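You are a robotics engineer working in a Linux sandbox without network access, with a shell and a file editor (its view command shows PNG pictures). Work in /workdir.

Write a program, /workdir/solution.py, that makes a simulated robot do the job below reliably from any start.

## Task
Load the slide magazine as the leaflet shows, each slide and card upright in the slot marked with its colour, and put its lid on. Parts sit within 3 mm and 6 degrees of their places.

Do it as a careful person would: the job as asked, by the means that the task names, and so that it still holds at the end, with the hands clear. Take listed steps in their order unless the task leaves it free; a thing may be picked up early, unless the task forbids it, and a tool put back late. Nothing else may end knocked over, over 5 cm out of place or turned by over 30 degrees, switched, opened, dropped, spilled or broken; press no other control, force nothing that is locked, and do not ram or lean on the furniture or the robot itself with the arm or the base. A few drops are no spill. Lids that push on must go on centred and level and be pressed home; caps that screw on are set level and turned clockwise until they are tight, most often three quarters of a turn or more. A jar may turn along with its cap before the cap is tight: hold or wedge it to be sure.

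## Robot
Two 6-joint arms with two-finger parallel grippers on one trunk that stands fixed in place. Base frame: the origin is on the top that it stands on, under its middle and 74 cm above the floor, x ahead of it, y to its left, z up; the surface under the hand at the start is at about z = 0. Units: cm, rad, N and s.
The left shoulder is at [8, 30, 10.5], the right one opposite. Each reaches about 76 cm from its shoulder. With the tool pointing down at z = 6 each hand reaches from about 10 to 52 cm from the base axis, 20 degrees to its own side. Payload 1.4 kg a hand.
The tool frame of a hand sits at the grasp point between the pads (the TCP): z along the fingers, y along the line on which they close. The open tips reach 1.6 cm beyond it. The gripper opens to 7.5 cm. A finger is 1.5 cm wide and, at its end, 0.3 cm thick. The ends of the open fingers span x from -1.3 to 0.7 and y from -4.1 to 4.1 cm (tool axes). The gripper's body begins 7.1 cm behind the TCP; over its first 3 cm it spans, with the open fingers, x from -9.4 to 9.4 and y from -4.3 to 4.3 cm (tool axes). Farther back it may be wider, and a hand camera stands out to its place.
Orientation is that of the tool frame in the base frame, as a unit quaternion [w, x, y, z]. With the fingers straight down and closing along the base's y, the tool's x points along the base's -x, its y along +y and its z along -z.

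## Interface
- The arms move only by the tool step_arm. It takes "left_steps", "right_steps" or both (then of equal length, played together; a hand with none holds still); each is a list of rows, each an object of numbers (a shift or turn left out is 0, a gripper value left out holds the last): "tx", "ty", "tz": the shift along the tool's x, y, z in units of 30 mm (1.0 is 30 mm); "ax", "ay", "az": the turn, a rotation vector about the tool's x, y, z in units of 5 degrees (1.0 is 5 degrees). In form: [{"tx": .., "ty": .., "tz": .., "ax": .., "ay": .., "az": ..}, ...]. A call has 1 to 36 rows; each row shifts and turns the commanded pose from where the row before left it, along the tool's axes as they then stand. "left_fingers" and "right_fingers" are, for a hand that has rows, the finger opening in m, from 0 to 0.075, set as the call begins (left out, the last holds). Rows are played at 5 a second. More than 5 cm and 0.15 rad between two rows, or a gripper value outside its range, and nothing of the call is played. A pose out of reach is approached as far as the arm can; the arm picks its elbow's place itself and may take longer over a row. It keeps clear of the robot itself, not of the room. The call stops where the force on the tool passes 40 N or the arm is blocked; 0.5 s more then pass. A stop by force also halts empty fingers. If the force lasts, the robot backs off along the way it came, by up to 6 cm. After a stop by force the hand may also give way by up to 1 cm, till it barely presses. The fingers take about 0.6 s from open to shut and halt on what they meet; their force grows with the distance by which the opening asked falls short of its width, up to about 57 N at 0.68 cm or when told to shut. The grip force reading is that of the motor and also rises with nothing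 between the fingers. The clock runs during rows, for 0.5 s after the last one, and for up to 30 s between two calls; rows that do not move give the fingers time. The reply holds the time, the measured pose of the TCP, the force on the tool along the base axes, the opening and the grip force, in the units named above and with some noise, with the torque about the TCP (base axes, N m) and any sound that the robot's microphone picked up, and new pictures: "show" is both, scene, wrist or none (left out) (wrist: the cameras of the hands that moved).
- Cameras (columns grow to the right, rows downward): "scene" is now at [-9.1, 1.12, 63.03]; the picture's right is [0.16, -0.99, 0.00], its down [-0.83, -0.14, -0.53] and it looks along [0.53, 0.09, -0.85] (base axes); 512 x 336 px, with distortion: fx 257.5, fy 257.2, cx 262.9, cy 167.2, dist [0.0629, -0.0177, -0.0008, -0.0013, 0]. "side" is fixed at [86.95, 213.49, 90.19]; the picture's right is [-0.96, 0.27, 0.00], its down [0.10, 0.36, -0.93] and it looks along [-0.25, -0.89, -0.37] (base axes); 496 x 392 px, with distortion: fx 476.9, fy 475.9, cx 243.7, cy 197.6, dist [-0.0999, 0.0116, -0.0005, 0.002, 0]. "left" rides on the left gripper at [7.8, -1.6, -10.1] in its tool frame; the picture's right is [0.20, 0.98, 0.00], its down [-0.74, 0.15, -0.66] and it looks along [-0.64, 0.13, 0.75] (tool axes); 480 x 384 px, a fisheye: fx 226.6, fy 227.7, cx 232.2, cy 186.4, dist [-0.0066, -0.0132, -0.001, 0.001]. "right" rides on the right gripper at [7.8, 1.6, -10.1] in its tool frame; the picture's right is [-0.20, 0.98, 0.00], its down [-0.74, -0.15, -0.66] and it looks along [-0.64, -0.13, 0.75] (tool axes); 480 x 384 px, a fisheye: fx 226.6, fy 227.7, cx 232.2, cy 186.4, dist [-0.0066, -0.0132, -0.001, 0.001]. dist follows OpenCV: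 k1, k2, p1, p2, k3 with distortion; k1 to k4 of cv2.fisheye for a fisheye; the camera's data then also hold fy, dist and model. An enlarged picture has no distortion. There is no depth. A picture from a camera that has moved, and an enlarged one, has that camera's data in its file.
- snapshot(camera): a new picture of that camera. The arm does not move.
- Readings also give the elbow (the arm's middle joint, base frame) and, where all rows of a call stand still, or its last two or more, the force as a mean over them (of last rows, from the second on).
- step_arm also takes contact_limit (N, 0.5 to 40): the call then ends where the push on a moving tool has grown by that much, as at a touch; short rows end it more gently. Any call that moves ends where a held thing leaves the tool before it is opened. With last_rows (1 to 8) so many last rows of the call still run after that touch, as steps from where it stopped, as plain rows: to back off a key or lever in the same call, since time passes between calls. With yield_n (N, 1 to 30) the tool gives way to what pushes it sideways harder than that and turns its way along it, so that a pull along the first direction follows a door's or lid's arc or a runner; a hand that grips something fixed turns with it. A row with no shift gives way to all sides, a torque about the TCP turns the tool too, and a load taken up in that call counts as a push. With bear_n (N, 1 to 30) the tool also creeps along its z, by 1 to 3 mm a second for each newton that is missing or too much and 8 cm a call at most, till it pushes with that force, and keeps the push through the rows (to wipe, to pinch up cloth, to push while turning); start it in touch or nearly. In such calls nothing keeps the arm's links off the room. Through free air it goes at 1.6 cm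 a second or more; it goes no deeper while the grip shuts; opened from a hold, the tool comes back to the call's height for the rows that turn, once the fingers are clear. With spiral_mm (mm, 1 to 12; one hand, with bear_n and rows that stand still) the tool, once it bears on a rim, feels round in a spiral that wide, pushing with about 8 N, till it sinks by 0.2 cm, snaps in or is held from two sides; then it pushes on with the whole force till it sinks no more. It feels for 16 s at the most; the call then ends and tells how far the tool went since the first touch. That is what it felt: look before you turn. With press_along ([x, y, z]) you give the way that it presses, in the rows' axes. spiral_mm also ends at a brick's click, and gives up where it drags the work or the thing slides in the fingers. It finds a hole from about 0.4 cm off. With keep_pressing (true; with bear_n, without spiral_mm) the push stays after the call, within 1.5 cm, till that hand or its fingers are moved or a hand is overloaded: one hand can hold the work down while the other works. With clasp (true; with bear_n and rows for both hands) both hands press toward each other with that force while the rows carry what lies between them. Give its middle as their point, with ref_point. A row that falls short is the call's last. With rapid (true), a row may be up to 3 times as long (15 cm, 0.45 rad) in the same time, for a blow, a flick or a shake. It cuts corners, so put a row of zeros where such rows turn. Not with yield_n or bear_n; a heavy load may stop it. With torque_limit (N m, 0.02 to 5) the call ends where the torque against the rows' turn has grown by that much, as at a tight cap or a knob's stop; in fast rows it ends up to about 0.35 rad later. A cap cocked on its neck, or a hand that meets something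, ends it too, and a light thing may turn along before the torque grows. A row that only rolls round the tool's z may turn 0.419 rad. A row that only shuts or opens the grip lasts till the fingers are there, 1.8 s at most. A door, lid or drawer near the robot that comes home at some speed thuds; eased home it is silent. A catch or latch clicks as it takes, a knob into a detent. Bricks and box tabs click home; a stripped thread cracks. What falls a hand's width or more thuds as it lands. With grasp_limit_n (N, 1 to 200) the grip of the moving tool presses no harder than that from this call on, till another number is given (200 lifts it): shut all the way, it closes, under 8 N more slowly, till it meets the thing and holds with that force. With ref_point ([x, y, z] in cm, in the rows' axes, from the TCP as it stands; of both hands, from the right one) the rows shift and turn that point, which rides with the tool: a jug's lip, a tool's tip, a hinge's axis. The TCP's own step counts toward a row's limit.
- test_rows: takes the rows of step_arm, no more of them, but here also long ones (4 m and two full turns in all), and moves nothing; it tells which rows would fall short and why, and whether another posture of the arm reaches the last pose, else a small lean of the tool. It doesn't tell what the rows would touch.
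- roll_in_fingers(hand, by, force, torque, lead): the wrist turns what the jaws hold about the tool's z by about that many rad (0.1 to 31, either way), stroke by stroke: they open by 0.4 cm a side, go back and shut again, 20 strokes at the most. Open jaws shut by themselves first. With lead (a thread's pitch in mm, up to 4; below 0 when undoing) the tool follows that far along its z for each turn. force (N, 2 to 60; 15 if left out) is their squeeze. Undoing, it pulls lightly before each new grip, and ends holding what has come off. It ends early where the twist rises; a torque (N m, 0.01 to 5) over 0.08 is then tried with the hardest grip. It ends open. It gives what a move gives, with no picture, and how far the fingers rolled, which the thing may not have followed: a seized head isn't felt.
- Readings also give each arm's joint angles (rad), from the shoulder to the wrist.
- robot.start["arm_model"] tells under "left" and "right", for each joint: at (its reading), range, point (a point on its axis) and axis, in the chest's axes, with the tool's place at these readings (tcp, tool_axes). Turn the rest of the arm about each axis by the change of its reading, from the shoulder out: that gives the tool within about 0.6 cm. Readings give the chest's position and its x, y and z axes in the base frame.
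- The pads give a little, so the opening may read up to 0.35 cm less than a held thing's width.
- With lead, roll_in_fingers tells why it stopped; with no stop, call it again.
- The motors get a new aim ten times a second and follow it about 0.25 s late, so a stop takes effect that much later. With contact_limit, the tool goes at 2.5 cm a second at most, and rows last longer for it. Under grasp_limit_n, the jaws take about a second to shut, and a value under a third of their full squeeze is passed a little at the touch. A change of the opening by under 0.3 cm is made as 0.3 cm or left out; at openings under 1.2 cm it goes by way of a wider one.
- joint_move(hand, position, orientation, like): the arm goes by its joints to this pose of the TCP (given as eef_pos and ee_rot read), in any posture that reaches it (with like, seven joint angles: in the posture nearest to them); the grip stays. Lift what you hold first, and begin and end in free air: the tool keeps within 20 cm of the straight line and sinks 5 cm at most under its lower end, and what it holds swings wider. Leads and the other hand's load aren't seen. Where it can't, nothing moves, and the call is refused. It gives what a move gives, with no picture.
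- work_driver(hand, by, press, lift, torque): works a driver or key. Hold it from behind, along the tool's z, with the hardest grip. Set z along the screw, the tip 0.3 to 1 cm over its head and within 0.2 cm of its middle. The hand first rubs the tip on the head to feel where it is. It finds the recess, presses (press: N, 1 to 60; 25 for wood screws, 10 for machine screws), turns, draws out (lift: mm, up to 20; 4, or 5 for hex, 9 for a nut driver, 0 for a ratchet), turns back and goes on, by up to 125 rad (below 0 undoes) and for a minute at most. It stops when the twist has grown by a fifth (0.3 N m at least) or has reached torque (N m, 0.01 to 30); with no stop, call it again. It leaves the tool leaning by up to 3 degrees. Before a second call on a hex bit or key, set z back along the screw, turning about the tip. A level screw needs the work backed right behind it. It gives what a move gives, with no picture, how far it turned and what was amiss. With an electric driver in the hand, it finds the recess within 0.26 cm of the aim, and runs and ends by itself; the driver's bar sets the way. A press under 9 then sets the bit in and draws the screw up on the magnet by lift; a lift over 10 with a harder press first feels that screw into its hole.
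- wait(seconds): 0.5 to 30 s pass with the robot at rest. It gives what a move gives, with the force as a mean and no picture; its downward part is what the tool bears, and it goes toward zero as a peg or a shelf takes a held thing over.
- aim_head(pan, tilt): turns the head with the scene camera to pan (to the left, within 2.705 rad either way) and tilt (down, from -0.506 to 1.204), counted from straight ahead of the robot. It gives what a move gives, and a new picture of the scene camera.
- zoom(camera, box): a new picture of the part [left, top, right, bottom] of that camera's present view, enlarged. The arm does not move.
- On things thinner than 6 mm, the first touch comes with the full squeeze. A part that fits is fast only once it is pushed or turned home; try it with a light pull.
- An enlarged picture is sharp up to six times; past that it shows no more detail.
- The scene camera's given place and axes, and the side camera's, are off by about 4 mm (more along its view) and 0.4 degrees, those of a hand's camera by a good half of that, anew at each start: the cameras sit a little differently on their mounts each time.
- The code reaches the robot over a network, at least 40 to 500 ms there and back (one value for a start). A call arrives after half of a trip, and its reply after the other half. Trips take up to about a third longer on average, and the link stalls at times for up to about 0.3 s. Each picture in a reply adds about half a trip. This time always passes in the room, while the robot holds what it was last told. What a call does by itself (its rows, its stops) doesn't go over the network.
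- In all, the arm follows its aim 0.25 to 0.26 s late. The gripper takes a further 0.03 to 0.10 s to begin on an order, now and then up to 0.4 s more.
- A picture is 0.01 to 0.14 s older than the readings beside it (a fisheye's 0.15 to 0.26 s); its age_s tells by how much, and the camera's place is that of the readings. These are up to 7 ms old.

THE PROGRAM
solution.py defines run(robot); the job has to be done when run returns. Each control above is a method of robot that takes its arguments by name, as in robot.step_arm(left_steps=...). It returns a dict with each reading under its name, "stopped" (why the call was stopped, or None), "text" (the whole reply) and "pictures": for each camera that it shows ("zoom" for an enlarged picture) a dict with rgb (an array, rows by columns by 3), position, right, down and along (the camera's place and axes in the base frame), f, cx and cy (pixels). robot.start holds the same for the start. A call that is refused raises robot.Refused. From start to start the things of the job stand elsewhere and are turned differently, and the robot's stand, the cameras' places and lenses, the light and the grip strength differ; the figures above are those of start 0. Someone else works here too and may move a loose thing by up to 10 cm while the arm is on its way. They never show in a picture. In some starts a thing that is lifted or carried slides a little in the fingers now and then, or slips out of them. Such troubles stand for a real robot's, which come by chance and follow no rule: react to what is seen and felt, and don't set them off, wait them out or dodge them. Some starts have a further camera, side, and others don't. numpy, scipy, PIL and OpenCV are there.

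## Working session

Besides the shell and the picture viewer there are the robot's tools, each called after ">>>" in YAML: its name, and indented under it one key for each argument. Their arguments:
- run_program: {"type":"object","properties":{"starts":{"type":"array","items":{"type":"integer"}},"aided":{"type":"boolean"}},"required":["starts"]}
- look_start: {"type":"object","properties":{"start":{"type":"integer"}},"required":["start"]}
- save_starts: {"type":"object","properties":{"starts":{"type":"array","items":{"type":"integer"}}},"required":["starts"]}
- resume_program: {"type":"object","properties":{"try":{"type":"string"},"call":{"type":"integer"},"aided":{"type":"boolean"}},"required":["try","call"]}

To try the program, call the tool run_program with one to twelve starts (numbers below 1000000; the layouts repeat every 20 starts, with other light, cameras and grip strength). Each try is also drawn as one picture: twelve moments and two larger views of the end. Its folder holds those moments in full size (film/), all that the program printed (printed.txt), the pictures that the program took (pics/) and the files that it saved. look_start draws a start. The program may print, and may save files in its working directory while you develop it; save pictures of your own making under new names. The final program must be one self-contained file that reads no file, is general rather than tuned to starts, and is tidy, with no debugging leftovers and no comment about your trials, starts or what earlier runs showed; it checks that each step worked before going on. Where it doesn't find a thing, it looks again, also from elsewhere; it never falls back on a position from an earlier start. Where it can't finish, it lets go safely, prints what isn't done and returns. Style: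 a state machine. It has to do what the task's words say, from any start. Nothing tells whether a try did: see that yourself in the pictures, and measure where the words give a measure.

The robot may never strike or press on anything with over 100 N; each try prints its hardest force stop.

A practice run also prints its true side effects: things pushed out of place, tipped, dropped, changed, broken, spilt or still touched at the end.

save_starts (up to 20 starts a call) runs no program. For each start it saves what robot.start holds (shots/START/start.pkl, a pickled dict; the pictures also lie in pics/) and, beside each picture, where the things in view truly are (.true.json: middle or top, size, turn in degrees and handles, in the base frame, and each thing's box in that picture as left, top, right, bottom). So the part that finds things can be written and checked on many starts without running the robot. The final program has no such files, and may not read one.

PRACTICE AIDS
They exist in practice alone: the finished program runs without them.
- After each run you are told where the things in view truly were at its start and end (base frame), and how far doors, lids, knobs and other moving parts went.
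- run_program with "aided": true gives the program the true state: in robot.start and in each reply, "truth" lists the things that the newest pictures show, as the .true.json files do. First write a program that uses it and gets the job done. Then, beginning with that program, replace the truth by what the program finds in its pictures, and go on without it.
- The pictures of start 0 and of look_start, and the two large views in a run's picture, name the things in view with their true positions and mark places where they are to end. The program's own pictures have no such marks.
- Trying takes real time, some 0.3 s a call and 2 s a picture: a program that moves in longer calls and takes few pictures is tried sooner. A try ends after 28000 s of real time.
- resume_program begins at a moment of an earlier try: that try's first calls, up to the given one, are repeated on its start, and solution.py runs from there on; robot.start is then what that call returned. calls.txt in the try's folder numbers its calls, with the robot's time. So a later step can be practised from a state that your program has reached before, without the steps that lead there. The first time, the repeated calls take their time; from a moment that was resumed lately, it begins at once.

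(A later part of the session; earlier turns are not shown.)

```bash
cd /workdir/dev; cat p5*.py p6*.py
```

```text
# ---------------------------------------------------------------- what is known

FIT_NOISE = spread_of(0.025, 0.2)


class Belief:
    """One Kalman filter for the errors of the arms, the cameras and the things' poses."""

    def __init__(self):
        self.mean, self.cov, self.rows = np.zeros(0), np.zeros((0, 0)), {}

    def __getitem__(self, key):
        return self.mean[self.rows[key]]

    def renew(self, key, spread, keep=0.0):
        """Forgets all but a share of what is known under this key."""
        if key not in self.rows:
            self.rows[key] = np.arange(len(spread)) + len(self.mean)
            self.mean, self.cov = np.pad(self.mean, (0, len(spread))), np.pad(self.cov, (0, len(spread)))
        rows = self.rows[key]
        self.mean[rows] *= keep
        self.cov[rows] *= keep
        self.cov[:, rows] *= keep
        self.loosen(key, (1 - keep ** 2) * spread)

    def loosen(self, key, spread):
        self.cov[np.ix_(self.rows[key], self.rows[key])] += spread

    def expect(self, keys, predict):
        """A predicted pose, how it turns on each error, and its spread."""
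        T, H = predict(), np.zeros((6, len(self.mean)))
        for row in np.concatenate([self.rows[key] for key in keys]):
            self.mean[row] += 1e-4
            H[:, row] = untwist(inv(T) @ predict()) / 1e-4
            self.mean[row] -= 1e-4
        return T, H, H @ self.cov @ H.T + FIT_NOISE

    def learn(self, keys, predict, match):
        soften, before = np.linalg.inv(np.eye(6) + match.information @ FIT_NOISE), self.mean
        information, pull = soften @ match.information, soften @ match.pull
        for _ in range(3):
            T, H, _ = self.expect(keys, predict)
            away = untwist(inv(match.T) @ T) + H @ (before - self.mean)
            gain = self.cov @ H.T @ np.linalg.inv(np.eye(6) + information @ H @ self.cov @ H.T)
            self.mean = before + gain @ (pull - information @ away)
        self.cov -= gain @ information @ H @ self.cov
        self.cov = (self.cov + self.cov.T) / 2


class Thing:
    """A thing on the table or in a hand; its pose is kept in the frame of its holder."""

    def __init__(self, belief, name, shape, T, spread, holder=None):
        self.belief, self.name, self.shape = belief, name, shape
        self.put(T, spread, holder)

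    def put(self, T, spread, holder=None):
        self.base, self.holder = T, holder
        self.belief.renew(self, spread)

    @property
    def local(self):
        return self.base @ twist(self.belief[self])

    @property
    def T(self):
        return self.holder.T @ self.local if self.holder else self.local

    @property
    def keys(self):
        return [self] + (self.holder.keys if self.holder else [])

    def boxes(self):
        T = self.T
        return [box.at(T) for box in self.shape.boxes]

# ---------------------------------------------------------------- an arm

FRICTION_LAG = np.array([[-6, -16, -19, -13, -11, -9], [6, 14, 12, 11, 13, 10]]) / 1000
STICK_SLIP = np.array([2.0, 3.0, 3.5, 2.5, 2.5, 2.5]) / 1000
STIFFNESS = np.array([80, 85, 82, 15, 10, 10.0])
SWING, SHOULDER = np.eye(6)[:2]
ROW_UNITS = np.r_[[3.0] * 3, [np.radians(5)] * 3]
ARM_ERRORS = np.diag(np.r_[[0.025, 0.025, 0.025, 0.04, 0.03, 0.03], [0.3] * 3, [0.008] * 3, [3e-4, 3e-4, 1e-3],
                           [0.001, 0.001]] ** 2)
WOBBLE = np.diag(np.array([0.0015, 0.0012, 0.0012, 0.002, 0.002, 0.002]) ** 2)


class Trouble(Exception):
    """A step didn't work."""


class Arm:
    """Moves one arm along joint paths, making up for its friction and for the errors of its readings."""

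    def __init__(self, robot, hand, belief):
        self.robot, self.hand, self.belief = robot, hand, belief
        self.chain, self.wide = Chain(robot.start, hand), Picture(robot.start["pictures"][hand])
        self.keys = [(hand, "errors"), (hand, "wobble"), (hand, "fingers")]
        for key, spread in zip(self.keys, (ARM_ERRORS, WOBBLE, spread_of(0.25, 0.3))):
            belief.renew(key, spread)
        self.lag, self.way, self.held = FRICTION_LAG.copy(), np.zeros(6), None
        self.take(robot.start)
        self.aim, self.in_step, self.tuned = self.read, False, False

    @property
    def doubt(self):
        """About how far off its camera may be, in cm and in degrees."""
        return 0.5 if self.tuned else 2.5

    def find_fingers(self):
        """Learns from a picture at rest how the camera sits on the hand."""
        self.take(self.robot.wait(seconds=1))
        self.wide = Picture(self.robot.snapshot(camera=self.hand)["pictures"][self.hand])
        self.chain.camera = inv(self.chain.forward(self.read)) @ self.wide.T
        sight = self.keys, lambda: inv(self.lens)
        T, _, spread = self.belief.expect(*sight)
        match = Fitter(self.wide, fingers_shape(self.opening), T).find(spread)
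        if match.score > 0.5:
            self.belief.learn(*sight, match)

    def take(self, reply):
        self.reply, self.opening = reply, reply[self.hand + "_opening"]
        q = np.array(reply[self.hand + "_joint angles"])[JOINTS]
        off = reply[self.hand + "_eef_pos"] - self.chain.forward(q)[:3, 3]
        self.read = q + np.linalg.pinv(self.chain.jacobian(q)[:3], 0.05) @ off

    def offsets(self, q):
        """True less read joint angles: fixed errors, sag under the arm's weight, and play in the gears."""
        errors = self.belief[self.keys[0]]
        *joints, (tcp, _) = self.chain.frames(q)
        out = np.zeros(np.shape(q)) + errors[:6] + self.belief[self.keys[1]]
        for j, (p, _) in enumerate(joints):
            out[..., j + 1] += errors[12 + j] * (np.linalg.norm((tcp - p)[..., :2], axis=-1) - (30, 30, 8)[j])
        out[..., [0, 4]] += (errors[15:] - [0.0025, 0.0014]) * self.way[[0, 4]]
        return out

    @property
    def mount(self):
        """The true tool frame, in the one that the chain gives."""
        return self.chain.camera @ twist(self.belief[self.keys[0]][6:12]) @ inv(self.lens)

    @property
    def lens(self):
        """The camera in the true tool frame."""
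        return twist(self.belief[self.keys[2]]) @ self.chain.camera

    @property
    def q(self):
        return self.read + self.offsets(self.read)

    @property
    def T(self):
        return self.chain.forward(self.q) @ self.mount

    @property
    def eye(self):
        return self.T @ self.lens

    def solve(self, T):
        """True joint angles for these poses of the tool, and their room to the limits."""
        q, room = self.chain.inverse(T @ inv(self.mount))
        return q, np.where(room > -0.3, self.room(q), room)

    def room(self, q):
        return self.chain.room(q - self.offsets(q))

    def raised(self, T, least, most):
        """The pose T raised by most, or by as much as the arm can reach."""
        heights = np.arange(max(most, least + 0.1), least, -0.5)
        room = self.solve(np.array([shift(0, 0, height) @ T for height in heights]))[1]
        return shift(0, 0, heights[room > 0.07].max(initial=least)) @ T

    def line(self, *poses, step=0.5):
        """The joint path along straight lines from where the tool is through these poses."""
        out = [self.T]
        for T in poses:
            A, (cm, rad) = out[-1], apart(out[-1], T)
            out += [between(A, T, s) for s in np.linspace(0, 1, 2 + int(max(cm, 25 * rad) / step))[1:]]
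        return self.solve(np.array(out))[0]

    def sync(self):
        """Sets the commanded pose, which a stop leaves unknown, to where the arm is."""
        self.aim = np.clip(self.read, self.chain.limits[:, 0] + 0.03, self.chain.limits[:, 1] - 0.03)
        T = self.chain.forward(self.aim)
        quaternion = np.roll(Rotation.from_matrix(T[:3, :3]).as_quat(), 1)
        self.take(self.robot.joint_move(hand=self.hand, position=T[:3, 3].tolist(), orientation=quaternion.tolist()))
        self.belief.renew(self.keys[1], WOBBLE)
        self.in_step = True

    def rows(self, path, speed):
        """Commanded joint angles, row by row, along a path of true ones."""
        path = np.where(np.ptp(path, axis=0) > 1e-6, path - self.offsets(path), self.read)
        poses = self.chain.forward(path)
        steps = np.array([apart(A, B) for A, B in zip(poses, poses[1:])]) * [1, 27]
        along = np.r_[0, np.cumsum(np.maximum(steps.max(1), 25 * np.abs(np.diff(path, axis=0)).max(1)) + 1e-9)]
        count = int(np.ceil(along[-1] / speed))
        if count > 2:
            paces = np.minimum(1, (np.minimum(np.arange(count + 2), np.arange(count + 2)[::-1]) + 1) / 2.6)
        else:
            paces = np.ones(count)
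        at = np.cumsum(paces) / paces.sum() * along[-1]
        wanted = np.stack([np.interp(at, along, path[:, j]) for j in range(6)], 1)
        lag, last, aims = self.aim - self.read, self.read, []
        lag = np.where(np.abs(wanted - last).max(0) < 0.001, np.clip(lag, *0.5 * self.lag), lag)
        for q in wanted:
            change = np.where(np.abs(q - last) < 0.001, 0, q - last)
            lag = np.where(change > 0, np.maximum(lag, self.lag[1]), lag)
            lag = np.where(change < 0, np.minimum(lag, self.lag[0]), lag)
            lag = np.where(np.abs(q - self.read) > 0.012, np.clip(lag, *self.lag), lag)
            self.way, last = np.clip(self.way + change / 0.003, -1, 1), last + change
            aims.append(last + lag)
        return aims + aims[-1:] * 2

    def play(self, wanted, **options):
        """Sends the rows that take the commanded pose through these joint angles."""
        aims = [self.aim]
        for aim in np.clip(wanted, self.chain.limits[:, 0] + 0.005, self.chain.limits[:, 1] - 0.005):
            cm, rad = apart(self.chain.forward(aims[-1]), self.chain.forward(aim))
            aims += list(np.linspace(aims[-1], aim, 2 + int(max(cm / 4.7, rad / 0.14)))[1:])
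        aims = aims[1:]
        for first in range(0, len(aims), 36):
            poses = self.chain.forward(np.array([self.aim, *aims[first:first + 36]]))
            rows = [dict(zip(("tx", "ty", "tz", "ax", "ay", "az"), (untwist(inv(A) @ B) / ROW_UNITS).tolist()))
                    for A, B in zip(poses, poses[1:])]
            self.take(self.robot.step_arm(**{self.hand + "_steps": rows}, **options))
            self.aim = aims[first:first + 36][-1]
            if self.reply["stopped"]:
                self.aim, self.in_step = self.read, False
                raise Trouble(f"the {self.hand} arm was stopped: {self.reply['stopped']}")

    def follow(self, path, speed=3.0, opening=None, **options):
        """Follows a path of true joint angles at speed cm a row."""
        before = self.read
        if opening is not None:
            options[self.hand + "_fingers"] = opening / 100
        self.play(self.rows(path, speed), **options)
        moved = self.read - before
        self.belief.renew(self.keys[1], WOBBLE, keep=0.97 * np.exp(-np.abs(moved).max() / 0.4))
        for side, sign in enumerate((-1, 1)):
            surprise = np.clip(self.aim - self.read - self.lag[side], -0.004, 0.004)
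            self.lag[side] += 0.3 * surprise * (sign * moved > 0.02) * (self.way == sign)

    def go(self, *poses, speed=1.0, **options):
        self.follow(self.line(*poses), speed, **options)

    def nudge(self, T, point, speed=0.5, **options):
        """Moves toward the pose T with as few joints as will do, for each one that breaks loose adds an error."""
        q = self.q
        J = self.chain.jacobian(q)
        J[:3] += np.cross(J[3:].T, apply(self.T, point) - self.chain.forward(q)[:3, 3]).T
        J /= np.array([0.08, 0.08, 0.2, 0.02, 0.02, 0.025])[:, None]
        want, choices = J @ (self.solve(T)[0] - q), []
        for used in grid(*[[0, 1]] * 6)[1:]:
            change = np.linalg.lstsq(J * used, want, rcond=None)[0]
            cost = ((J @ change - want) ** 2).sum() + ((J * used * STICK_SLIP) ** 2).sum()
            choices.append((cost + 9 * (self.chain.room(self.read + change) < 0.02), change))
        self.follow(np.linspace(q, q + min(choices, key=lambda o: o[0])[1], 4), speed, **options)

    def lever(self, q, point):
        """How far a point of the tool is from the shoulder, seen from above."""
        return np.hypot(*(apply(self.chain.forward(q) @ self.mount, point) - self.chain.frames(q)[0][0])[:2])

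    def dip(self, point, down):
        """Lowers a point of the tool by the shoulder alone: friction holds the other joints, so it keeps its course."""
        self.follow(np.linspace(self.q, self.q + SHOULDER * down / self.lever(self.q, point), 4), 0.3)

    def stalled(self):
        """Whether the shoulder trails its command by more than friction makes it."""
        return self.aim[1] - self.read[1] > 0.033

    def push(self, force):
        """Bears down with the fingertips, by commanding each joint as far on as it gives under that force."""
        J, tool = self.chain.jacobian(self.read), self.chain.forward(self.read)[:3, 2]
        give = -force * (J[:3] + np.cross(J[3:].T, TIP * tool).T)[2] / 100 / STIFFNESS
        self.play([*np.linspace(self.aim, self.read + give, 4)[1:], self.read + give])
        self.belief.renew(self.keys[1], 4 * WOBBLE)

    def miss(self, T, point):
        """How far the tool is from the pose T, in cm at a point of it; height and tilt count for less."""
        away = turn_of(self.T[:3, :3] @ T[:3, :3].T)
        return np.linalg.norm(np.r_[(apply(self.T, point) - apply(T, point)) * [1, 1, 0.35], 2.5 * away])

    def settle(self, T, point, within, tries=5):
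        for _ in range(tries):
            if self.miss(T, point) > within:
                self.nudge(T, point)

    def grip(self, opening, rows=3, **options):
        self.play([self.aim] * rows, **{self.hand + "_fingers": opening / 100}, **options)

    def let_go(self, opening):
        self.held = None
        self.grip(min(opening, 7.5))

    def picture(self, points=None):
        """A picture of the hand's camera: enlarged to show these points, or else the whole view."""
        if points is None:
            picture = Picture(self.robot.snapshot(camera=self.hand)["pictures"][self.hand])
        else:
            box = self.wide.frame(apply(inv(self.eye), points))
            picture = Picture(self.robot.zoom(camera=self.hand, box=box)["pictures"]["zoom"])
        read = self.chain.inverse(picture.T @ inv(self.chain.camera))[0]
        if np.abs(read - self.read).max() < 0.05:
            self.read = read
        return picture

    def boxes(self):
        """What of the hand may hide things from its camera."""
        T, gap = self.T, self.opening / 2
        boxes = [Box.spanning((x, side * gap * (gap > 0.3), z), (0.75, side * (gap + thick), -7)) for side in (-1, 1)
                 for x, thick, z in ((-0.6, 0.3, 1.5), (-1.4, 0.5, 0.3), (-2.6, 0.8, -1.3), (-4.5, 1.5, -3.2))]
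        return [box.at(T) for box in boxes + [Box.spanning((-9.4, -4.3, -11), (1.4, 4.3, -6.6))]]

    def balls(self, q, opening=None):
        """Centres and radii of the balls that fill the arm: with what it holds, or else at the given opening."""
        hand = self.chain.hand_balls(self.opening if opening is None else opening)
        if self.held and opening is None:
            filling = self.held.shape.filling()
            hand = np.vstack([hand, np.c_[apply(self.held.local, filling[:, :3]), filling[:, 3]]])
        return self.chain.balls(q, np.c_[apply(self.mount, hand[:, :3]), hand[:, 3]])


class Head:
    """The scene camera."""

    keys, doubt = ["head"], 0.4

    def __init__(self, robot, belief):
        self.robot, self.belief = robot, belief
        self.wide = Picture(robot.start["pictures"]["scene"])
        belief.renew("head", spread_of([0.4, 0.4, 0.7], 0.4))

    @property
    def eye(self):
        return self.wide.T @ twist(self.belief["head"])

    def aim(self, pan, tilt):
        reply = self.robot.aim_head(pan=float(np.clip(pan, -2.6, 2.6)), tilt=float(np.clip(tilt, 0, 1.2)))
        self.wide = Picture(reply["pictures"]["scene"])
        self.belief.loosen("head", spread_of(0.02, 0.05))

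    def picture(self, points=None):
        """The whole view as the head turned, or one enlarged to show these points; it turns to them if it has to."""
        if points is None:
            return self.wide
        if not self.wide.inside(self.wide.project(points), 8).all():
            x, y, z = points.mean(0) - self.eye[:3, 3]
            self.aim(np.arctan2(y, x), np.arctan2(-z, np.hypot(x, y)))
        box = self.wide.frame(apply(inv(self.eye), points))
        return Picture(self.robot.zoom(camera="scene", box=box)["pictures"]["zoom"])
```

```bash
cd /workdir/dev; cat p7*.py p8*.py
```

```text
# ---------------------------------------------------------------- the work place

STANDING = spread_of([1.2, 1.2, 0.01], [0.03, 0.03, 6])
JOSTLED = spread_of([0.08, 0.08, 0], [0, 0, 0.4])
IN_GROOVE = carried(spread_of([0.25, 0.03, 0.02], [1.5, 0.3, 0.4]), shift(0, 0, 2))
CRUISE = 7.8
PARKED, LOOKOUT = np.array([[0.0, -0.45, 1.35, 0.9, np.pi / 2, 0.0], [0.0, -0.2, 1.6, 1.42, np.pi / 2, 0.0]])
POST = [Box.spanning((-5.2, -5.2, 0), (5.2, 5.2, 5.5)), Box(pose(turn([0, -0.2, 0]), (-6, 0, 32)), (2.6, 2.6, 33))]


class Cell:
    """The robot and the things round it: looking at them, and moving between them."""

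    def __init__(self, robot):
        self.robot, self.belief, self.things, self.leaflet = robot, Belief(), [], None
        self.head, self.overview = Head(robot, self.belief), None
        self.arms = [Arm(robot, hand, self.belief) for hand in ("left", "right")]

    def other(self, arm):
        return self.arms[1 - self.arms.index(arm)]

    def hiding(self, viewer, shown):
        """The boxes, in the camera's frame, that may hide the things to be shown."""
        boxes = [box for thing in self.things if thing not in shown for box in thing.boxes()]
        back = inv(viewer.eye)
        return [box.at(back).grown(-0.02) for box in boxes + (viewer.boxes() if viewer in self.arms else [])]

    def outline(self, thing):
        """The shape to look for, and the things in it; a rack counts with its slides."""
        slides = [other for other in self.things if other.holder is thing and thing.name == "rack"]
        return loaded(thing.shape, [(s.name, s.local) for s in slides]) if slides else thing.shape, [thing] + slides

    def see(self, viewer, picture, thing, least, doubt=None):
        """Learns from a picture where a thing is, which may have moved within doubt; tells whether it was there."""
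        sight = viewer.keys + thing.keys, lambda: inv(viewer.eye) @ thing.T
        (T, _, spread), (shape, shown) = self.belief.expect(*sight), self.outline(thing)
        fitter = Fitter(picture, shape, T, self.hiding(viewer, shown))
        match = fitter.find(spread)
        away = untwist(inv(T) @ match.T)
        unlikely = away @ np.linalg.solve(spread, away) > 30
        if doubt is not None:
            moved = fitter.find(spread + doubt)
            if moved.score > max(least, match.score - 0.03) and moved.merit > match.merit + (-0.05 if unlikely else 0.07):
                if apart(T, moved.T)[0] > 4 * max(1, viewer.doubt):
                    return False
                self.belief.loosen(thing, 2 * doubt)
                match = moved
        if match.score > least:
            self.belief.learn(*sight, match)
        return match.score > least

    def on_table(self, points):
        """Whether the first view of the table showed its top at these points."""
        uv = self.overview.project(points * [1, 1, 0])
        shades = self.overview.sample(uv) / self.overview.cast() / TOP
        return self.overview.inside(uv).all() and (np.ptp(shades, axis=1) < 0.22 * shades.mean(1)).all()

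    def obstacles(self, arm, things):
        boxes = POST + [Box(shift(*other.chain.foot), (4.2, 4.2, 7)) for other in self.arms]
        boxes += [box for thing in things if thing.holder is not arm for box in thing.boxes()]
        if self.leaflet:
            wall = Box.spanning((-90, 33, 0), (90, 60, 120)).at(self.leaflet.T)
            boxes += [box.grown(0.8) for box in self.leaflet.boxes()] + [wall]
        return boxes

    def clearance(self, arm, q, things=(), floor=0.0, opening=None, alone=False):
        """The least gap (cm) round the arm at these joint angles; the upper arm's foot is left out."""
        centres, radii = arm.balls(q, opening)
        own, own_radii = centres[..., :5, :], radii[:5]
        centres, radii = centres[..., 2:, :], radii[2:]
        gaps = centres[..., 2] - floor
        low, high = centres.reshape(-1, 3).min(0) - 9, centres.reshape(-1, 3).max(0) + 9
        for box in self.obstacles(arm, things):
            corners = box.corners()
            if (corners.max(0) > low).all() and (corners.min(0) < high).all():
                gaps = np.minimum(gaps, box.distance(centres))
        other = self.other(arm)
        for centre, radius in zip(*[part[:18] for part in other.balls(PARKED if alone else other.q)]):
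            gaps = np.minimum(gaps, np.linalg.norm(centres - centre, axis=-1) - radius - 3)
        inner = np.linalg.norm(centres[..., 11:, None, :] - own[..., None, :, :], axis=-1) - own_radii - 1
        gaps[..., 11:] = np.minimum(gaps[..., 11:], inner.min(-1))
        return (gaps - radii).min(-1)

    def free(self, arm, T):
        q, room = arm.solve(T)
        return room > 0.05 and self.clearance(arm, q, self.things) > 0.3

    def route(self, arm, goal, opening):
        """A short joint path to the goal that keeps, where it can, above all that stands on the table."""
        start, random = arm.q, np.random.default_rng(0)

        def gaps(path):
            return np.array([25 * arm.room(path), self.clearance(arm, path, self.things, opening=opening),
                             self.clearance(arm, path, floor=CRUISE, opening=opening)])

        def judge(vias):
            way = np.array([start, *vias, goal])
            path = np.vstack([np.linspace(a, b, 2 + int(np.abs(b - a).max() / 0.05))[:-1] for a, b in zip(way, way[1:])]
                             + [goal])
            away = np.abs(path[:, None] - [start, goal]).max(-1)
            wanted = np.minimum(1.2, (ends[:, None] - 0.3 + np.multiply.outer([5, 6, 3], away)).min(-1))
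            lack = np.maximum(wanted - gaps(path), 0).max(1)
            return lack @ [5, 5, 1] + 2 * np.linalg.norm(np.diff(way, axis=0), axis=1).sum(), lack, vias, path

        ends = gaps(np.array([start, goal]))
        cost, lack, vias, path = judge(np.linspace(start, goal, 5)[[1, 3]])
        for attempt in range(400):
            if not lack.any():
                break
            aside = random.normal(size=6) * [0.2, 0.4, 0.5, 0.6, 0.4, 0.2] - np.array([0, 0.5, 0, 0.2, 0, 0]) * (attempt % 2)
            trial = judge(vias + np.outer(random.choice([0, 1, 1], 2), aside) * random.uniform(0.2, 1) ** 2)
            if trial[0] < cost:
                cost, lack, vias, path = trial
        if lack[:2].max() > 0.6 or ends[:2, 1].min() < -0.5:
            raise Trouble(f"the {arm.hand} arm finds no free way")
        return path

    def travel(self, arm, goal, opening=None):
        if not arm.in_step:
            arm.sync()
        arm.follow(self.route(arm, goal, opening), opening=opening)

    def park(self, arm):
        if np.abs(PARKED - arm.q).max() > 0.2:
            self.travel(arm, PARKED)

    def lookouts(self):
        """Brings one camera after another to a view of the table."""
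        for pan in (0, 0.7, -0.7):
            self.head.aim(pan, 1.0)
            yield self.head
        for arm in self.arms:
            for swing in (-0.9, 0, 0.9):
                if self.clearance(arm, LOOKOUT + swing * SWING, self.things) > 3:
                    self.travel(arm, LOOKOUT + swing * SWING)
                    yield arm
            self.park(arm)

    def vacant(self, viewer, points, things):
        """Whether these points lie outside the things and aren't hidden by an arm."""
        free = np.all([np.ones(len(points))] + [thing.boxes()[0].distance(points) > 2 for thing in things], axis=0)
        rays = points - viewer.eye[:3, 3]
        rays /= np.linalg.norm(rays, axis=1, keepdims=True)
        for arm in self.arms:
            for centre, radius in zip(*arm.balls(arm.q)) if arm is not viewer else ():
                toward = centre - viewer.eye[:3, 3]
                free &= (np.linalg.norm(np.cross(rays, toward), axis=1) > radius) | (rays @ toward < 0)
        return free

    def seek(self, shape, avoid, margin=3.3, yaw=6):
        """Looks for a thing from one place after another: gives its pose, a close picture and that camera's pose."""
        for viewer in self.lookouts():
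            picture, eye, leads = viewer.picture(), viewer.eye, []
            spread = spread_of([1.5, 1.5, viewer.doubt], [viewer.doubt, viewer.doubt, yaw])
            for T in sweep(picture, eye, shape, lambda points: self.vacant(viewer, points, avoid), 6, margin):
                match = Fitter(picture, shape, inv(eye) @ T).find(spread, keep=1, tries=1000)
                leads.append((match.merit, levelled(eye @ match.T)))
            for _, T in sorted(leads, key=lambda lead: -lead[0])[:3]:
                close = viewer.picture(apply(T, shape.corners() * 1.15))
                ways = [Fitter(close, shape, inv(viewer.eye) @ T @ F).find(spread) for F in (np.eye(4), HALF_TURN)]
                best = max(ways, key=lambda m: m.merit)
                if best.score > 0.45 and best.colour > 0.4:
                    T = levelled(viewer.eye @ best.T)
                    for arm in self.arms:
                        self.park(arm)
                    return T, close, T @ inv(best.T)
        return None, None, None

# ---------------------------------------------------------------- parts, grips and plans

PADS = shift(0, 0, 1)
TILTS = np.radians(np.arange(-45, 76, 5))


class Grip:
    """A way to hold a part: the fingertips reach down to the level low, tilted about the line that they close on."""

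    def __init__(self, yaw, tilt, along, low, width, opening, force, cost):
        R = turn([0, tilt, 0]) @ np.diag([1.0, -1, -1])
        self.T = flat(0, 0, yaw) @ pose(R, (along, 0, low + 0.65 * abs(np.sin(tilt))) - R @ (0.08, 0, TIP))
        self.width, self.opening, self.force, self.cost = width, opening, force, cost + (tilt - 0.2) ** 2

    def spread(self, cm, degrees):
        """The spread of a held part's pose that goes with this spread between the pads."""
        return carried(spread_of(cm, degrees), inv(self.T @ PADS))


def families(yaw, *rest):
    """Two families of grips, with the camera on either side; those of one family differ only in their tilt."""
    return [[Grip(yaw + side, tilt, *rest) for tilt in TILTS] for side in (0, np.pi)]


class Part(Thing):
    """A thing that goes to its seat on the magazine. Heights are those of its foot above the seat."""

    def __init__(self, *thing):
        super().__init__(*thing)
        self.status, self.failed = "waiting", []

    @property
    def title(self):
        return self.name if self.name in ("lid", "card") else self.name + " slide"

    def surroundings(self, margin):
        return apply(self.T, self.shape.boxes[0].grown(margin).corners())

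    def rise(self, T):
        """How far it has to be lifted from the pose T to pass over everything."""
        return CRUISE + 0.4 - apply(T, self.shape.corners())[:, 2].min()


class Slide(Part):
    foot, clear, mouth, free, aside = np.array([0, 0, -SLIDE[2]]), 3.7, 2.0, 1.0, -0.6
    seating_force, seated = 3, carried(spread_of([0.06, 0.03, 0.03], [1.2, 0.5, 0.5]), shift(0, 0, 1.6))

    def __init__(self, belief, k, *place):
        super().__init__(belief, ORDER[k], slide_shape(ORDER[k]), *place)
        self.seat = slot(k)

    def sequels(self, way, ways):
        """The ways in which it can be taken on from the table: it only stands between fingers on its faces."""
        return [way] if way.grips[0].width < 1 else []

    def grips(self):
        force, cost = (3, 6) if self.name == "card" else (15, 3)
        return (families(0, 0, 1.4, 0.3, 2.4, 30, 0) + families(0, 1.5, 1.4, 0.3, 2.4, 30, 0.4)
                + families(np.pi / 2, 0, 1.3, 5.0, 7.0, force, cost))


class Lid(Part):
    foot, clear, mouth, free, aside, seat = np.zeros(3), 5.6, 1.4, 0.45, 0.0, LID_SEAT
    seating_force, seated = 25, spread_of([0.04, 0.04, 0.3], [1.5, 2, 0.4])

    def sequels(self, way, ways):
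        return ways

    def grips(self):
        return families(np.pi / 2, 0, 5.85, 1.2, 4.0, 50, 0) + families(0, 0, 5.85, 5.0, 7.5, 50, 0.6)


class Plan:
    """An arm takes a part by a grip to a seat, in the frame of a base or else on the table; then another plan may follow."""

    def __init__(self, arm, part, grip, base, seat, cost):
        self.arm, self.part, self.grip, self.base, self.seat = arm, part, grip, base, seat
        self.cost, self.then, self.tries, self.taps = cost, None, 0, 0

    def taking(self, height=0.0):
        return shift(0, 0, height) @ self.part.T @ self.grip.T

    def placing(self, height=0.0, aside=0.0):
        held = inv(self.part.local) if self.part.holder is self.arm else self.grip.T
        return (self.base.T if self.base else np.eye(4)) @ shift(0, aside, height) @ self.seat @ held

    def foot(self):
        """The held part's foot, in the tool frame."""
        return apply(self.part.local, self.part.foot)

    def offset(self):
        """Where the held part's foot is from its place, along the seat's axes."""
        return apply(inv(self.placing() @ self.part.local) @ self.part.T, self.part.foot) - self.part.foot

    def hover(self):
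        """The tool's pose from which a dip takes the part's foot through the mouth of its seat."""
        arm = self.arm
        q = arm.solve(self.placing(self.part.mouth))[0]
        return arm.chain.forward(q - SHOULDER * max(0.018, 0.5 / arm.lever(q, self.foot()))) @ arm.mount

    def lower(self, goal):
        """Lowers the held part to this height in a few dips, unless the arm stalls."""
        arm, mouth = self.arm, self.part.mouth
        lever = arm.lever(arm.q, self.foot())
        for _ in range(5):
            height = self.offset()[2]
            if height < goal + 0.25:
                break
            if height > mouth or lever > 28:
                arm.dip(self.foot(), height - max(goal, min(mouth - 0.01 * lever, height - 0.02 * lever)))
            else:
                arm.nudge(self.placing(max(goal, height - 0.5)), self.foot(), 0.15)
            if arm.stalled():
                break

    def holds(self):
        return abs(self.arm.opening + 0.03 - 0.98 * self.grip.width) < 0.17 + 0.03 * self.grip.width


class Way:
    """What it costs one arm to handle a part with each grip of a family."""

    def __init__(self, cell, part, arm, grips):
        self.cell, self.part, self.arm, self.grips = cell, part, arm, grips
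        self.others = [thing for thing in cell.things if thing is not part]
        self.seats, magazine = (part.seat, part.seat @ HALF_TURN), cell.magazine.T
        far = max(0, np.linalg.norm(magazine[:3, 3] - arm.chain.foot) - 40) / 10
        self.seating = np.array([self.effort(magazine @ seat, (part.free + 0.5, part.clear), grips[0].width)
                                 for seat in self.seats]) + far + 0.5 * (not arm.tuned)

    def effort(self, T, heights, opening):
        """How hard it is to hold the part at these heights over the pose T, and to lift it over everything."""
        held = np.array([grip.T for grip in self.grips])
        q, room = self.arm.solve(np.array([shift(0, 0, height) @ T @ held for height in (*heights, self.part.rise(T))]))
        gap, reached = np.full(room.shape, -1.0), room > 0
        if reached.any():
            gap[reached] = self.cell.clearance(self.arm, q[reached], self.others, opening=opening, alone=True)
        barred = (room < 0.02) | (gap < -0.4) if self.arm.held else (room < 0.06) | (gap < 0)
        cost = np.where(barred, np.inf, 0.05 / np.maximum(room, 0.01) + 0.3 / np.maximum(gap + 0.2, 0.05))
        return cost[:-1].max(0) + np.minimum(0.3 * cost[-1], 1.5)

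    def taking(self, T):
        failed = [plan.grip.T for plan in self.part.failed if plan.arm is self.arm]
        return self.effort(T, (0, 3.0), self.grips[0].opening) + [
            grip.cost + 0.5 * sum(apart(grip.T, other)[1] < 0.2 for other in failed) for grip in self.grips]

    def holding(self, plan):
        """No cost for the grip that a plan has the part in, and no way to the others."""
        return np.array([0 if plan.arm is self.arm and np.allclose(grip.T, plan.grip.T) else np.inf for grip in self.grips])

    def onward(self, costs):
        """The best plan to the part's seat, where each grip has cost this much so far."""
        total = self.seating + costs
        seat, grip = np.unravel_index(total.argmin(), total.shape)
        return Plan(self.arm, self.part, self.grips[grip], self.cell.magazine, self.seats[seat], total.min())

    def stopovers(self, costs):
        """Plans that stand the part on the bare table, in easy reach."""
        chain, boxes = self.arm.chain, self.cell.obstacles(self.arm, self.others)
        half = self.part.shape.boxes[0].half[:2] + 2
        footprint = grid(*np.outer(half, np.linspace(-1, 1, 5)), [0])
        for reach, swing, yaw in grid([24, 30, 36, 42], chain.side * np.arange(-0.8, 1.1, 0.2), np.arange(8) * np.pi / 4):
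            spot = flat(*apply(flat(*chain.foot[:2], swing), (reach, 0, 0))[:2], swing + yaw, -self.part.foot[2])
            points = apply(spot, footprint) * [1, 1, 0]
            if all(box.distance(points).min() > 1 for box in boxes) and self.cell.on_table(points):
                total = costs + self.taking(spot)
                if total.min() < np.inf:
                    yield Plan(self.arm, self.part, self.grips[total.argmin()], None, spot, total.min())


def best_plan(cell, part, plan=None, final=True):
    """The best plan for a part, from where it stands or from the grip of a plan; if not final, just to the table."""
    ways = [Way(cell, part, arm, grips) for arm in cell.arms for grips in part.grips()]
    starts = {way: way.holding(plan) if plan else way.taking(part.T) for way in ways}
    plans = [way.onward(starts[way]) for way in ways if final]
    if all(plan.cost == np.inf for plan in plans):
        for way in ways:
            sequels = [sequel for sequel in part.sequels(way, ways) if sequel.seating.min() < np.inf]
            for stop in way.stopovers(starts[way]) if starts[way].min() < np.inf and (sequels or not final) else ():
                if final:
                    stop.then = min((sequel.onward(sequel.taking(stop.seat)) for sequel in sequels), key=lambda p: p.cost)
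                    stop.cost += stop.then.cost
                plans.append(stop)
    plans = [plan for plan in plans if plan.cost < np.inf]
    if not plans:
        raise Trouble(f"the {part.title} can't be brought to its place")
    return min(plans, key=lambda plan: plan.cost)
```

```bash
cd /workdir/dev; cat p9*.py
```

```text
# ---------------------------------------------------------------- the job

ASKEW = spread_of([0.15, 0.2, 0.6], [0, 5, 0])
LEANING = carried(spread_of([0.1, 0.15, 0.02], [5, 0.2, 2]), shift(0, 0, SLIDE[2]))
MOST_TROUBLES = 20


class Job(Cell):
    """Each state does one step, checks it, and returns the next state."""

    def __init__(self, robot):
        super().__init__(robot)
        self.magazine, self.lid, self.parts, self.plan, self.troubles = None, None, [], None, 0

    def run(self):
        state = self.start
        while state:
            try:
                state = state()
            except (Trouble, self.robot.Refused) as trouble:
                print("Trouble:", trouble)
                self.troubles += 1
                state = self.recover if self.troubles < MOST_TROUBLES + 3 else self.report

    # ---- looks

    def see_magazine(self, arm):
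        self.belief.loosen(self.magazine, JOSTLED)
        picture = arm.picture(apply(self.magazine.T, grid([-5.2, 5.2], [-7, 7], [DECK])))
        if not self.see(arm, picture, self.magazine, 0.42, STANDING):
            raise Trouble("the magazine isn't where it was")

    def see_held(self):
        plan, arm, part = self.plan, self.plan.arm, self.plan.part
        if not plan.holds():
            raise Trouble(f"the {part.title} has left the fingers")
        picture = arm.picture(part.surroundings(0.9))
        return self.see(arm, picture, part, 0.45, plan.grip.spread([0.35, 0, 0.35], [0, 5, 0]))

    def see_part(self, margin):
        """Looks at the part to be taken, and at what it stands in; tells how far from its known place it was."""
        arm, part = self.plan.arm, self.plan.part
        base, before = part.holder or part, inv(arm.T) @ part.T
        self.belief.loosen(base, JOSTLED)
        picture = arm.picture(part.surroundings(margin))
        there = self.see(arm, picture, base, 0.35, STANDING)
        if part.holder:
            there = self.see(arm, picture, part, 0.45 if there else 0.6)
        if not there:
            raise Trouble(f"the {part.title} isn't where it was")
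        return apart(before, inv(arm.T) @ part.T)[0]

    def find(self, kind, name, shape, **options):
        T, close, eye = self.seek(shape, self.things, **options)
        if T is None:
            raise Trouble(f"the {name} isn't in sight")
        self.things.append(kind(self.belief, name, shape, T, STANDING))
        return self.things[-1], close, inv(eye) @ T

    # ---- states

    def start(self):
        for arm in self.arms:
            arm.find_fingers()
        return self.survey

    def survey(self):
        """Finds the things on the table, and tells the slides apart by their colours."""
        self.things, self.parts, misfits, seats = [], [], [], []
        for arm in self.arms:
            self.park(arm)
        self.head.aim(0, 1.0)
        self.overview = self.head.wide
        self.leaflet = self.find(Thing, "leaflet", leaflet_shape(), margin=0)[0]
        self.magazine = self.find(Thing, "magazine", magazine_shape())[0]
        for _ in range(2):
            rack, close, T = self.find(Thing, "rack", loaded(rack_shape(), [("slide", seat) for seat in SEATS]))
            hiding = [box.at(T).grown(-0.03) for box in rack.shape.boxes]
            misfits += [colour_misfits(close, T @ seat, hiding) for seat in SEATS]
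            seats += [(seat, IN_GROOVE, rack) for seat in SEATS]
            rack.shape = rack_shape()
        self.lid = self.find(Lid, "lid", lid_shape(), yaw=25)[0]
        costs = np.array(misfits)[:, [list(PALETTE).index(name) for name in ORDER]]
        slides = [Slide(self.belief, k, *seats[i]) for k, i in zip(*linear_sum_assignment(costs.T))]
        self.things, self.parts = self.things[1:] + slides, slides + [self.lid]
        return self.choose

    def choose(self):
        """Plans for the next part in the leaflet's order."""
        part = next((part for part in self.parts if part.status != "done"), None)
        held = any(arm.held for arm in self.arms)
        if not held and (not part or part.status == "lost" or self.troubles >= MOST_TROUBLES):
            return self.finish
        if part.status == "placed":
            return self.inspect
        self.plan = best_plan(self, part, self.plan if held else None, self.troubles < MOST_TROUBLES)
        self.park(self.other(self.plan.arm))
        return self.carry if held else self.approach if self.plan.arm.tuned else self.tune

    def tune(self):
        """Learns the errors of an arm's readings from views of the magazine."""
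        plan = self.plan.then or self.plan
        for height, aside in ((7.5, -3), (6, 2)):
            self.travel(plan.arm, plan.arm.solve(plan.arm.raised(plan.placing(0, aside), 4, height))[0], plan.grip.opening)
            self.see_magazine(plan.arm)
        self.plan.arm.tuned = True
        return self.choose

    def approach(self):
        plan, arm = self.plan, self.plan.arm
        self.travel(arm, arm.solve(plan.taking(3.3))[0], plan.grip.opening)
        if self.see_part(4.0) > 1.5:
            return self.choose
        arm.go(plan.taking(1.6), plan.taking())
        return self.grasp

    def grasp(self):
        plan, arm, part, grip = self.plan, self.plan.arm, self.plan.part, self.plan.grip
        if self.see_part(1.8) > 1.0:
            raise Trouble(f"the {part.title} has moved")
        arm.settle(plan.taking(), (0, 0, TIP), 0.15, 3)
        arm.grip(0, 6, grasp_limit_n=grip.force)
        if not plan.holds():
            raise Trouble(f"the fingers missed the {part.title}")
        off = untwist(inv(arm.T @ PADS) @ plan.taking() @ PADS) * [1, 0, 1, 0, 1, 0]
        part.put(PADS @ twist(off) @ inv(grip.T @ PADS), grip.spread([0.1, 0.01, 0.08], [0.3, 0.8, 0.3]), arm)
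        arm.held = part
        arm.go(shift(0, 0, 2) @ arm.T, arm.raised(arm.T, 2.5, part.rise(part.T)), speed=1.5)
        self.see_held()
        return self.carry

    def carry(self):
        plan, arm, part = self.plan, self.plan.arm, self.plan.part
        over = plan.placing(0, part.aside)
        self.travel(arm, arm.solve(arm.raised(over, part.clear, part.rise(over @ part.local)))[0])
        self.see_held()
        if not plan.base:
            return self.set_down
        before = inv(arm.T) @ self.magazine.T
        self.see_magazine(arm)
        return self.choose if apart(before, inv(arm.T) @ self.magazine.T)[0] > 1.5 else self.align

    def align(self):
        plan, arm, part = self.plan, self.plan.arm, self.plan.part
        arm.go(plan.placing(part.clear, part.aside), plan.hover())
        self.see_held()
        self.see_magazine(arm)
        arm.settle(plan.hover(), plan.foot(), 0.1)
        return self.insert

    def insert(self):
        """Lowers the part into the mouth of its seat; where it catches, lifts it for a fresh look."""
        plan, arm, part = self.plan, self.plan.arm, self.plan.part
        plan.lower(part.free)
        self.see_held()
        self.see_magazine(arm)
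        _, aside, height = plan.offset()
        if height < part.free + 0.45 and abs(aside) < 0.35:
            return self.press if part is self.lid else self.release
        plan.tries += 1
        if plan.tries == 4:
            raise Trouble(f"the {part.title} doesn't go in")
        arm.go(shift(0, 0, part.clear - height) @ arm.T)
        return self.align

    def press(self):
        for force in (4, 10, 18, 25, 10, 0):
            self.plan.arm.push(force)
        return self.release

    def release(self):
        plan, arm, part = self.plan, self.plan.arm, self.plan.part
        arm.let_go(plan.grip.width + 0.6)
        part.put(plan.seat, part.seated, self.magazine)
        part.status = "placed"
        arm.go(shift(0, 0, 2.8) @ arm.T, speed=1.5)
        return self.inspect

    def inspect(self):
        """Checks, from where the camera sees it aslant, that the part stands in its seat."""
        plan, arm, part = self.plan, self.plan.arm, self.plan.part
        above = plan.placing(2.8 + part.free)
        side = np.sign((inv(part.T) @ above @ arm.lens)[1, 3]) * part.T[:3, 1]
        views = [shift(*aside * side) @ above for aside in (3, -6, 6, 0)]
        for view in [view for view in views if self.free(arm, view)] or [arm.T]:
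            self.travel(arm, arm.solve(view)[0], plan.grip.width + 0.6)
            self.see_magazine(arm)
            if self.see(arm, arm.picture(part.surroundings(0.9)), part, 0.5, ASKEW):
                along, aside, height = (inv(plan.seat) @ part.local)[:3, 3]
                if max(abs(along), abs(aside), height) < 0.35:
                    part.status = "done"
                    return self.choose
                if max(abs(along), abs(aside)) < 0.5 and plan.taps < 2:
                    return self.tap
                part.status = "waiting"
                raise Trouble(f"the {part.title} stands beside its seat")
        part.status = "lost"
        raise Trouble(f"the {part.title} isn't in its seat")

    def tap(self):
        """Pushes a part that stands too high down with the shut fingertips."""
        plan, arm, part = self.plan, self.plan.arm, self.plan.part
        plan.taps += 1
        top = apply(part.T, part.shape.corners()[:, 2].max() * UP)
        R = plan.placing()[:3, :3]
        over = pose(R, top + 1.2 * UP - TIP * R[:, 2])
        arm.go(shift(0, 0, 1) @ over, over, opening=0)
        arm.dip((0, 0, TIP), 1.2 + (inv(plan.seat) @ part.local)[2, 3])
        arm.push(part.seating_force)
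        arm.go(shift(0, 0, 2.5) @ arm.T)
        part.put(plan.seat, part.seated, self.magazine)
        return self.inspect

    def set_down(self):
        """Stands the part on the table; a slide stays between the fingers while the hand tilts to its next grip."""
        plan, arm, part = self.plan, self.plan.arm, self.plan.part
        arm.go(plan.placing(3), plan.placing(1.2))
        plan.lower(-0.4)
        self.see_held()
        T = levelled(part.T, -part.foot[2])
        arm.let_go(plan.grip.width + 0.6)
        part.put(T, JOSTLED + LEANING * (part is not self.lid))
        if plan.then and part is not self.lid:
            self.plan = plan.then
            arm.go(self.plan.taking())
            return self.grasp
        arm.go(shift(0, 0, 3) @ arm.T)
        return self.choose

    def recover(self):
        """Lifts the hand off the work and clears the view."""
        if not self.plan:
            return self.survey if self.troubles < 3 else self.report
        plan, arm, part = self.plan, self.plan.arm, self.plan.part
        if not arm.in_step:
            arm.sync()
        if arm.held and not plan.holds():
            part.put(part.T, STANDING)
            arm.held = None
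        if part.status == "waiting" and not arm.held:
            part.failed.append(plan)
        if not arm.held and arm.opening < plan.grip.width + 0.4:
            arm.let_go(plan.grip.width + 0.6)
        lowest = apply(part.T, part.foot)[2] if arm.held else arm.T[2, 3] - TIP
        if lowest < CRUISE:
            arm.go(arm.raised(arm.T, 1, CRUISE + 1 - lowest))
        for arm in self.arms:
            self.park(arm)
        return self.search

    def search(self):
        """Checks the things that stand on the table, and finds those again that have been moved."""
        for thing in self.things:
            shape = self.outline(thing)[0]
            if not thing.holder and not self.see(self.head, self.head.picture(apply(thing.T, 1.2 * shape.corners())),
                                                 thing, 0.4, STANDING):
                T = self.seek(shape, [other for other in self.things if not other.holder and other is not thing], yaw=15)[0]
                if T is None:
                    raise Trouble(f"the {thing.name} isn't in sight")
                thing.put(T, STANDING)
        return self.choose

    def finish(self):
        for arm in self.arms:
            self.park(arm)
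        return self.report

    def report(self):
        missing = [part.title for part in self.parts if part.status != "done"] if self.parts else ["all the parts"]
        print("Not in place: " + ", ".join(missing) if missing else "The magazine is loaded and its lid is on.")


def run(robot):
    Job(robot).run()
```

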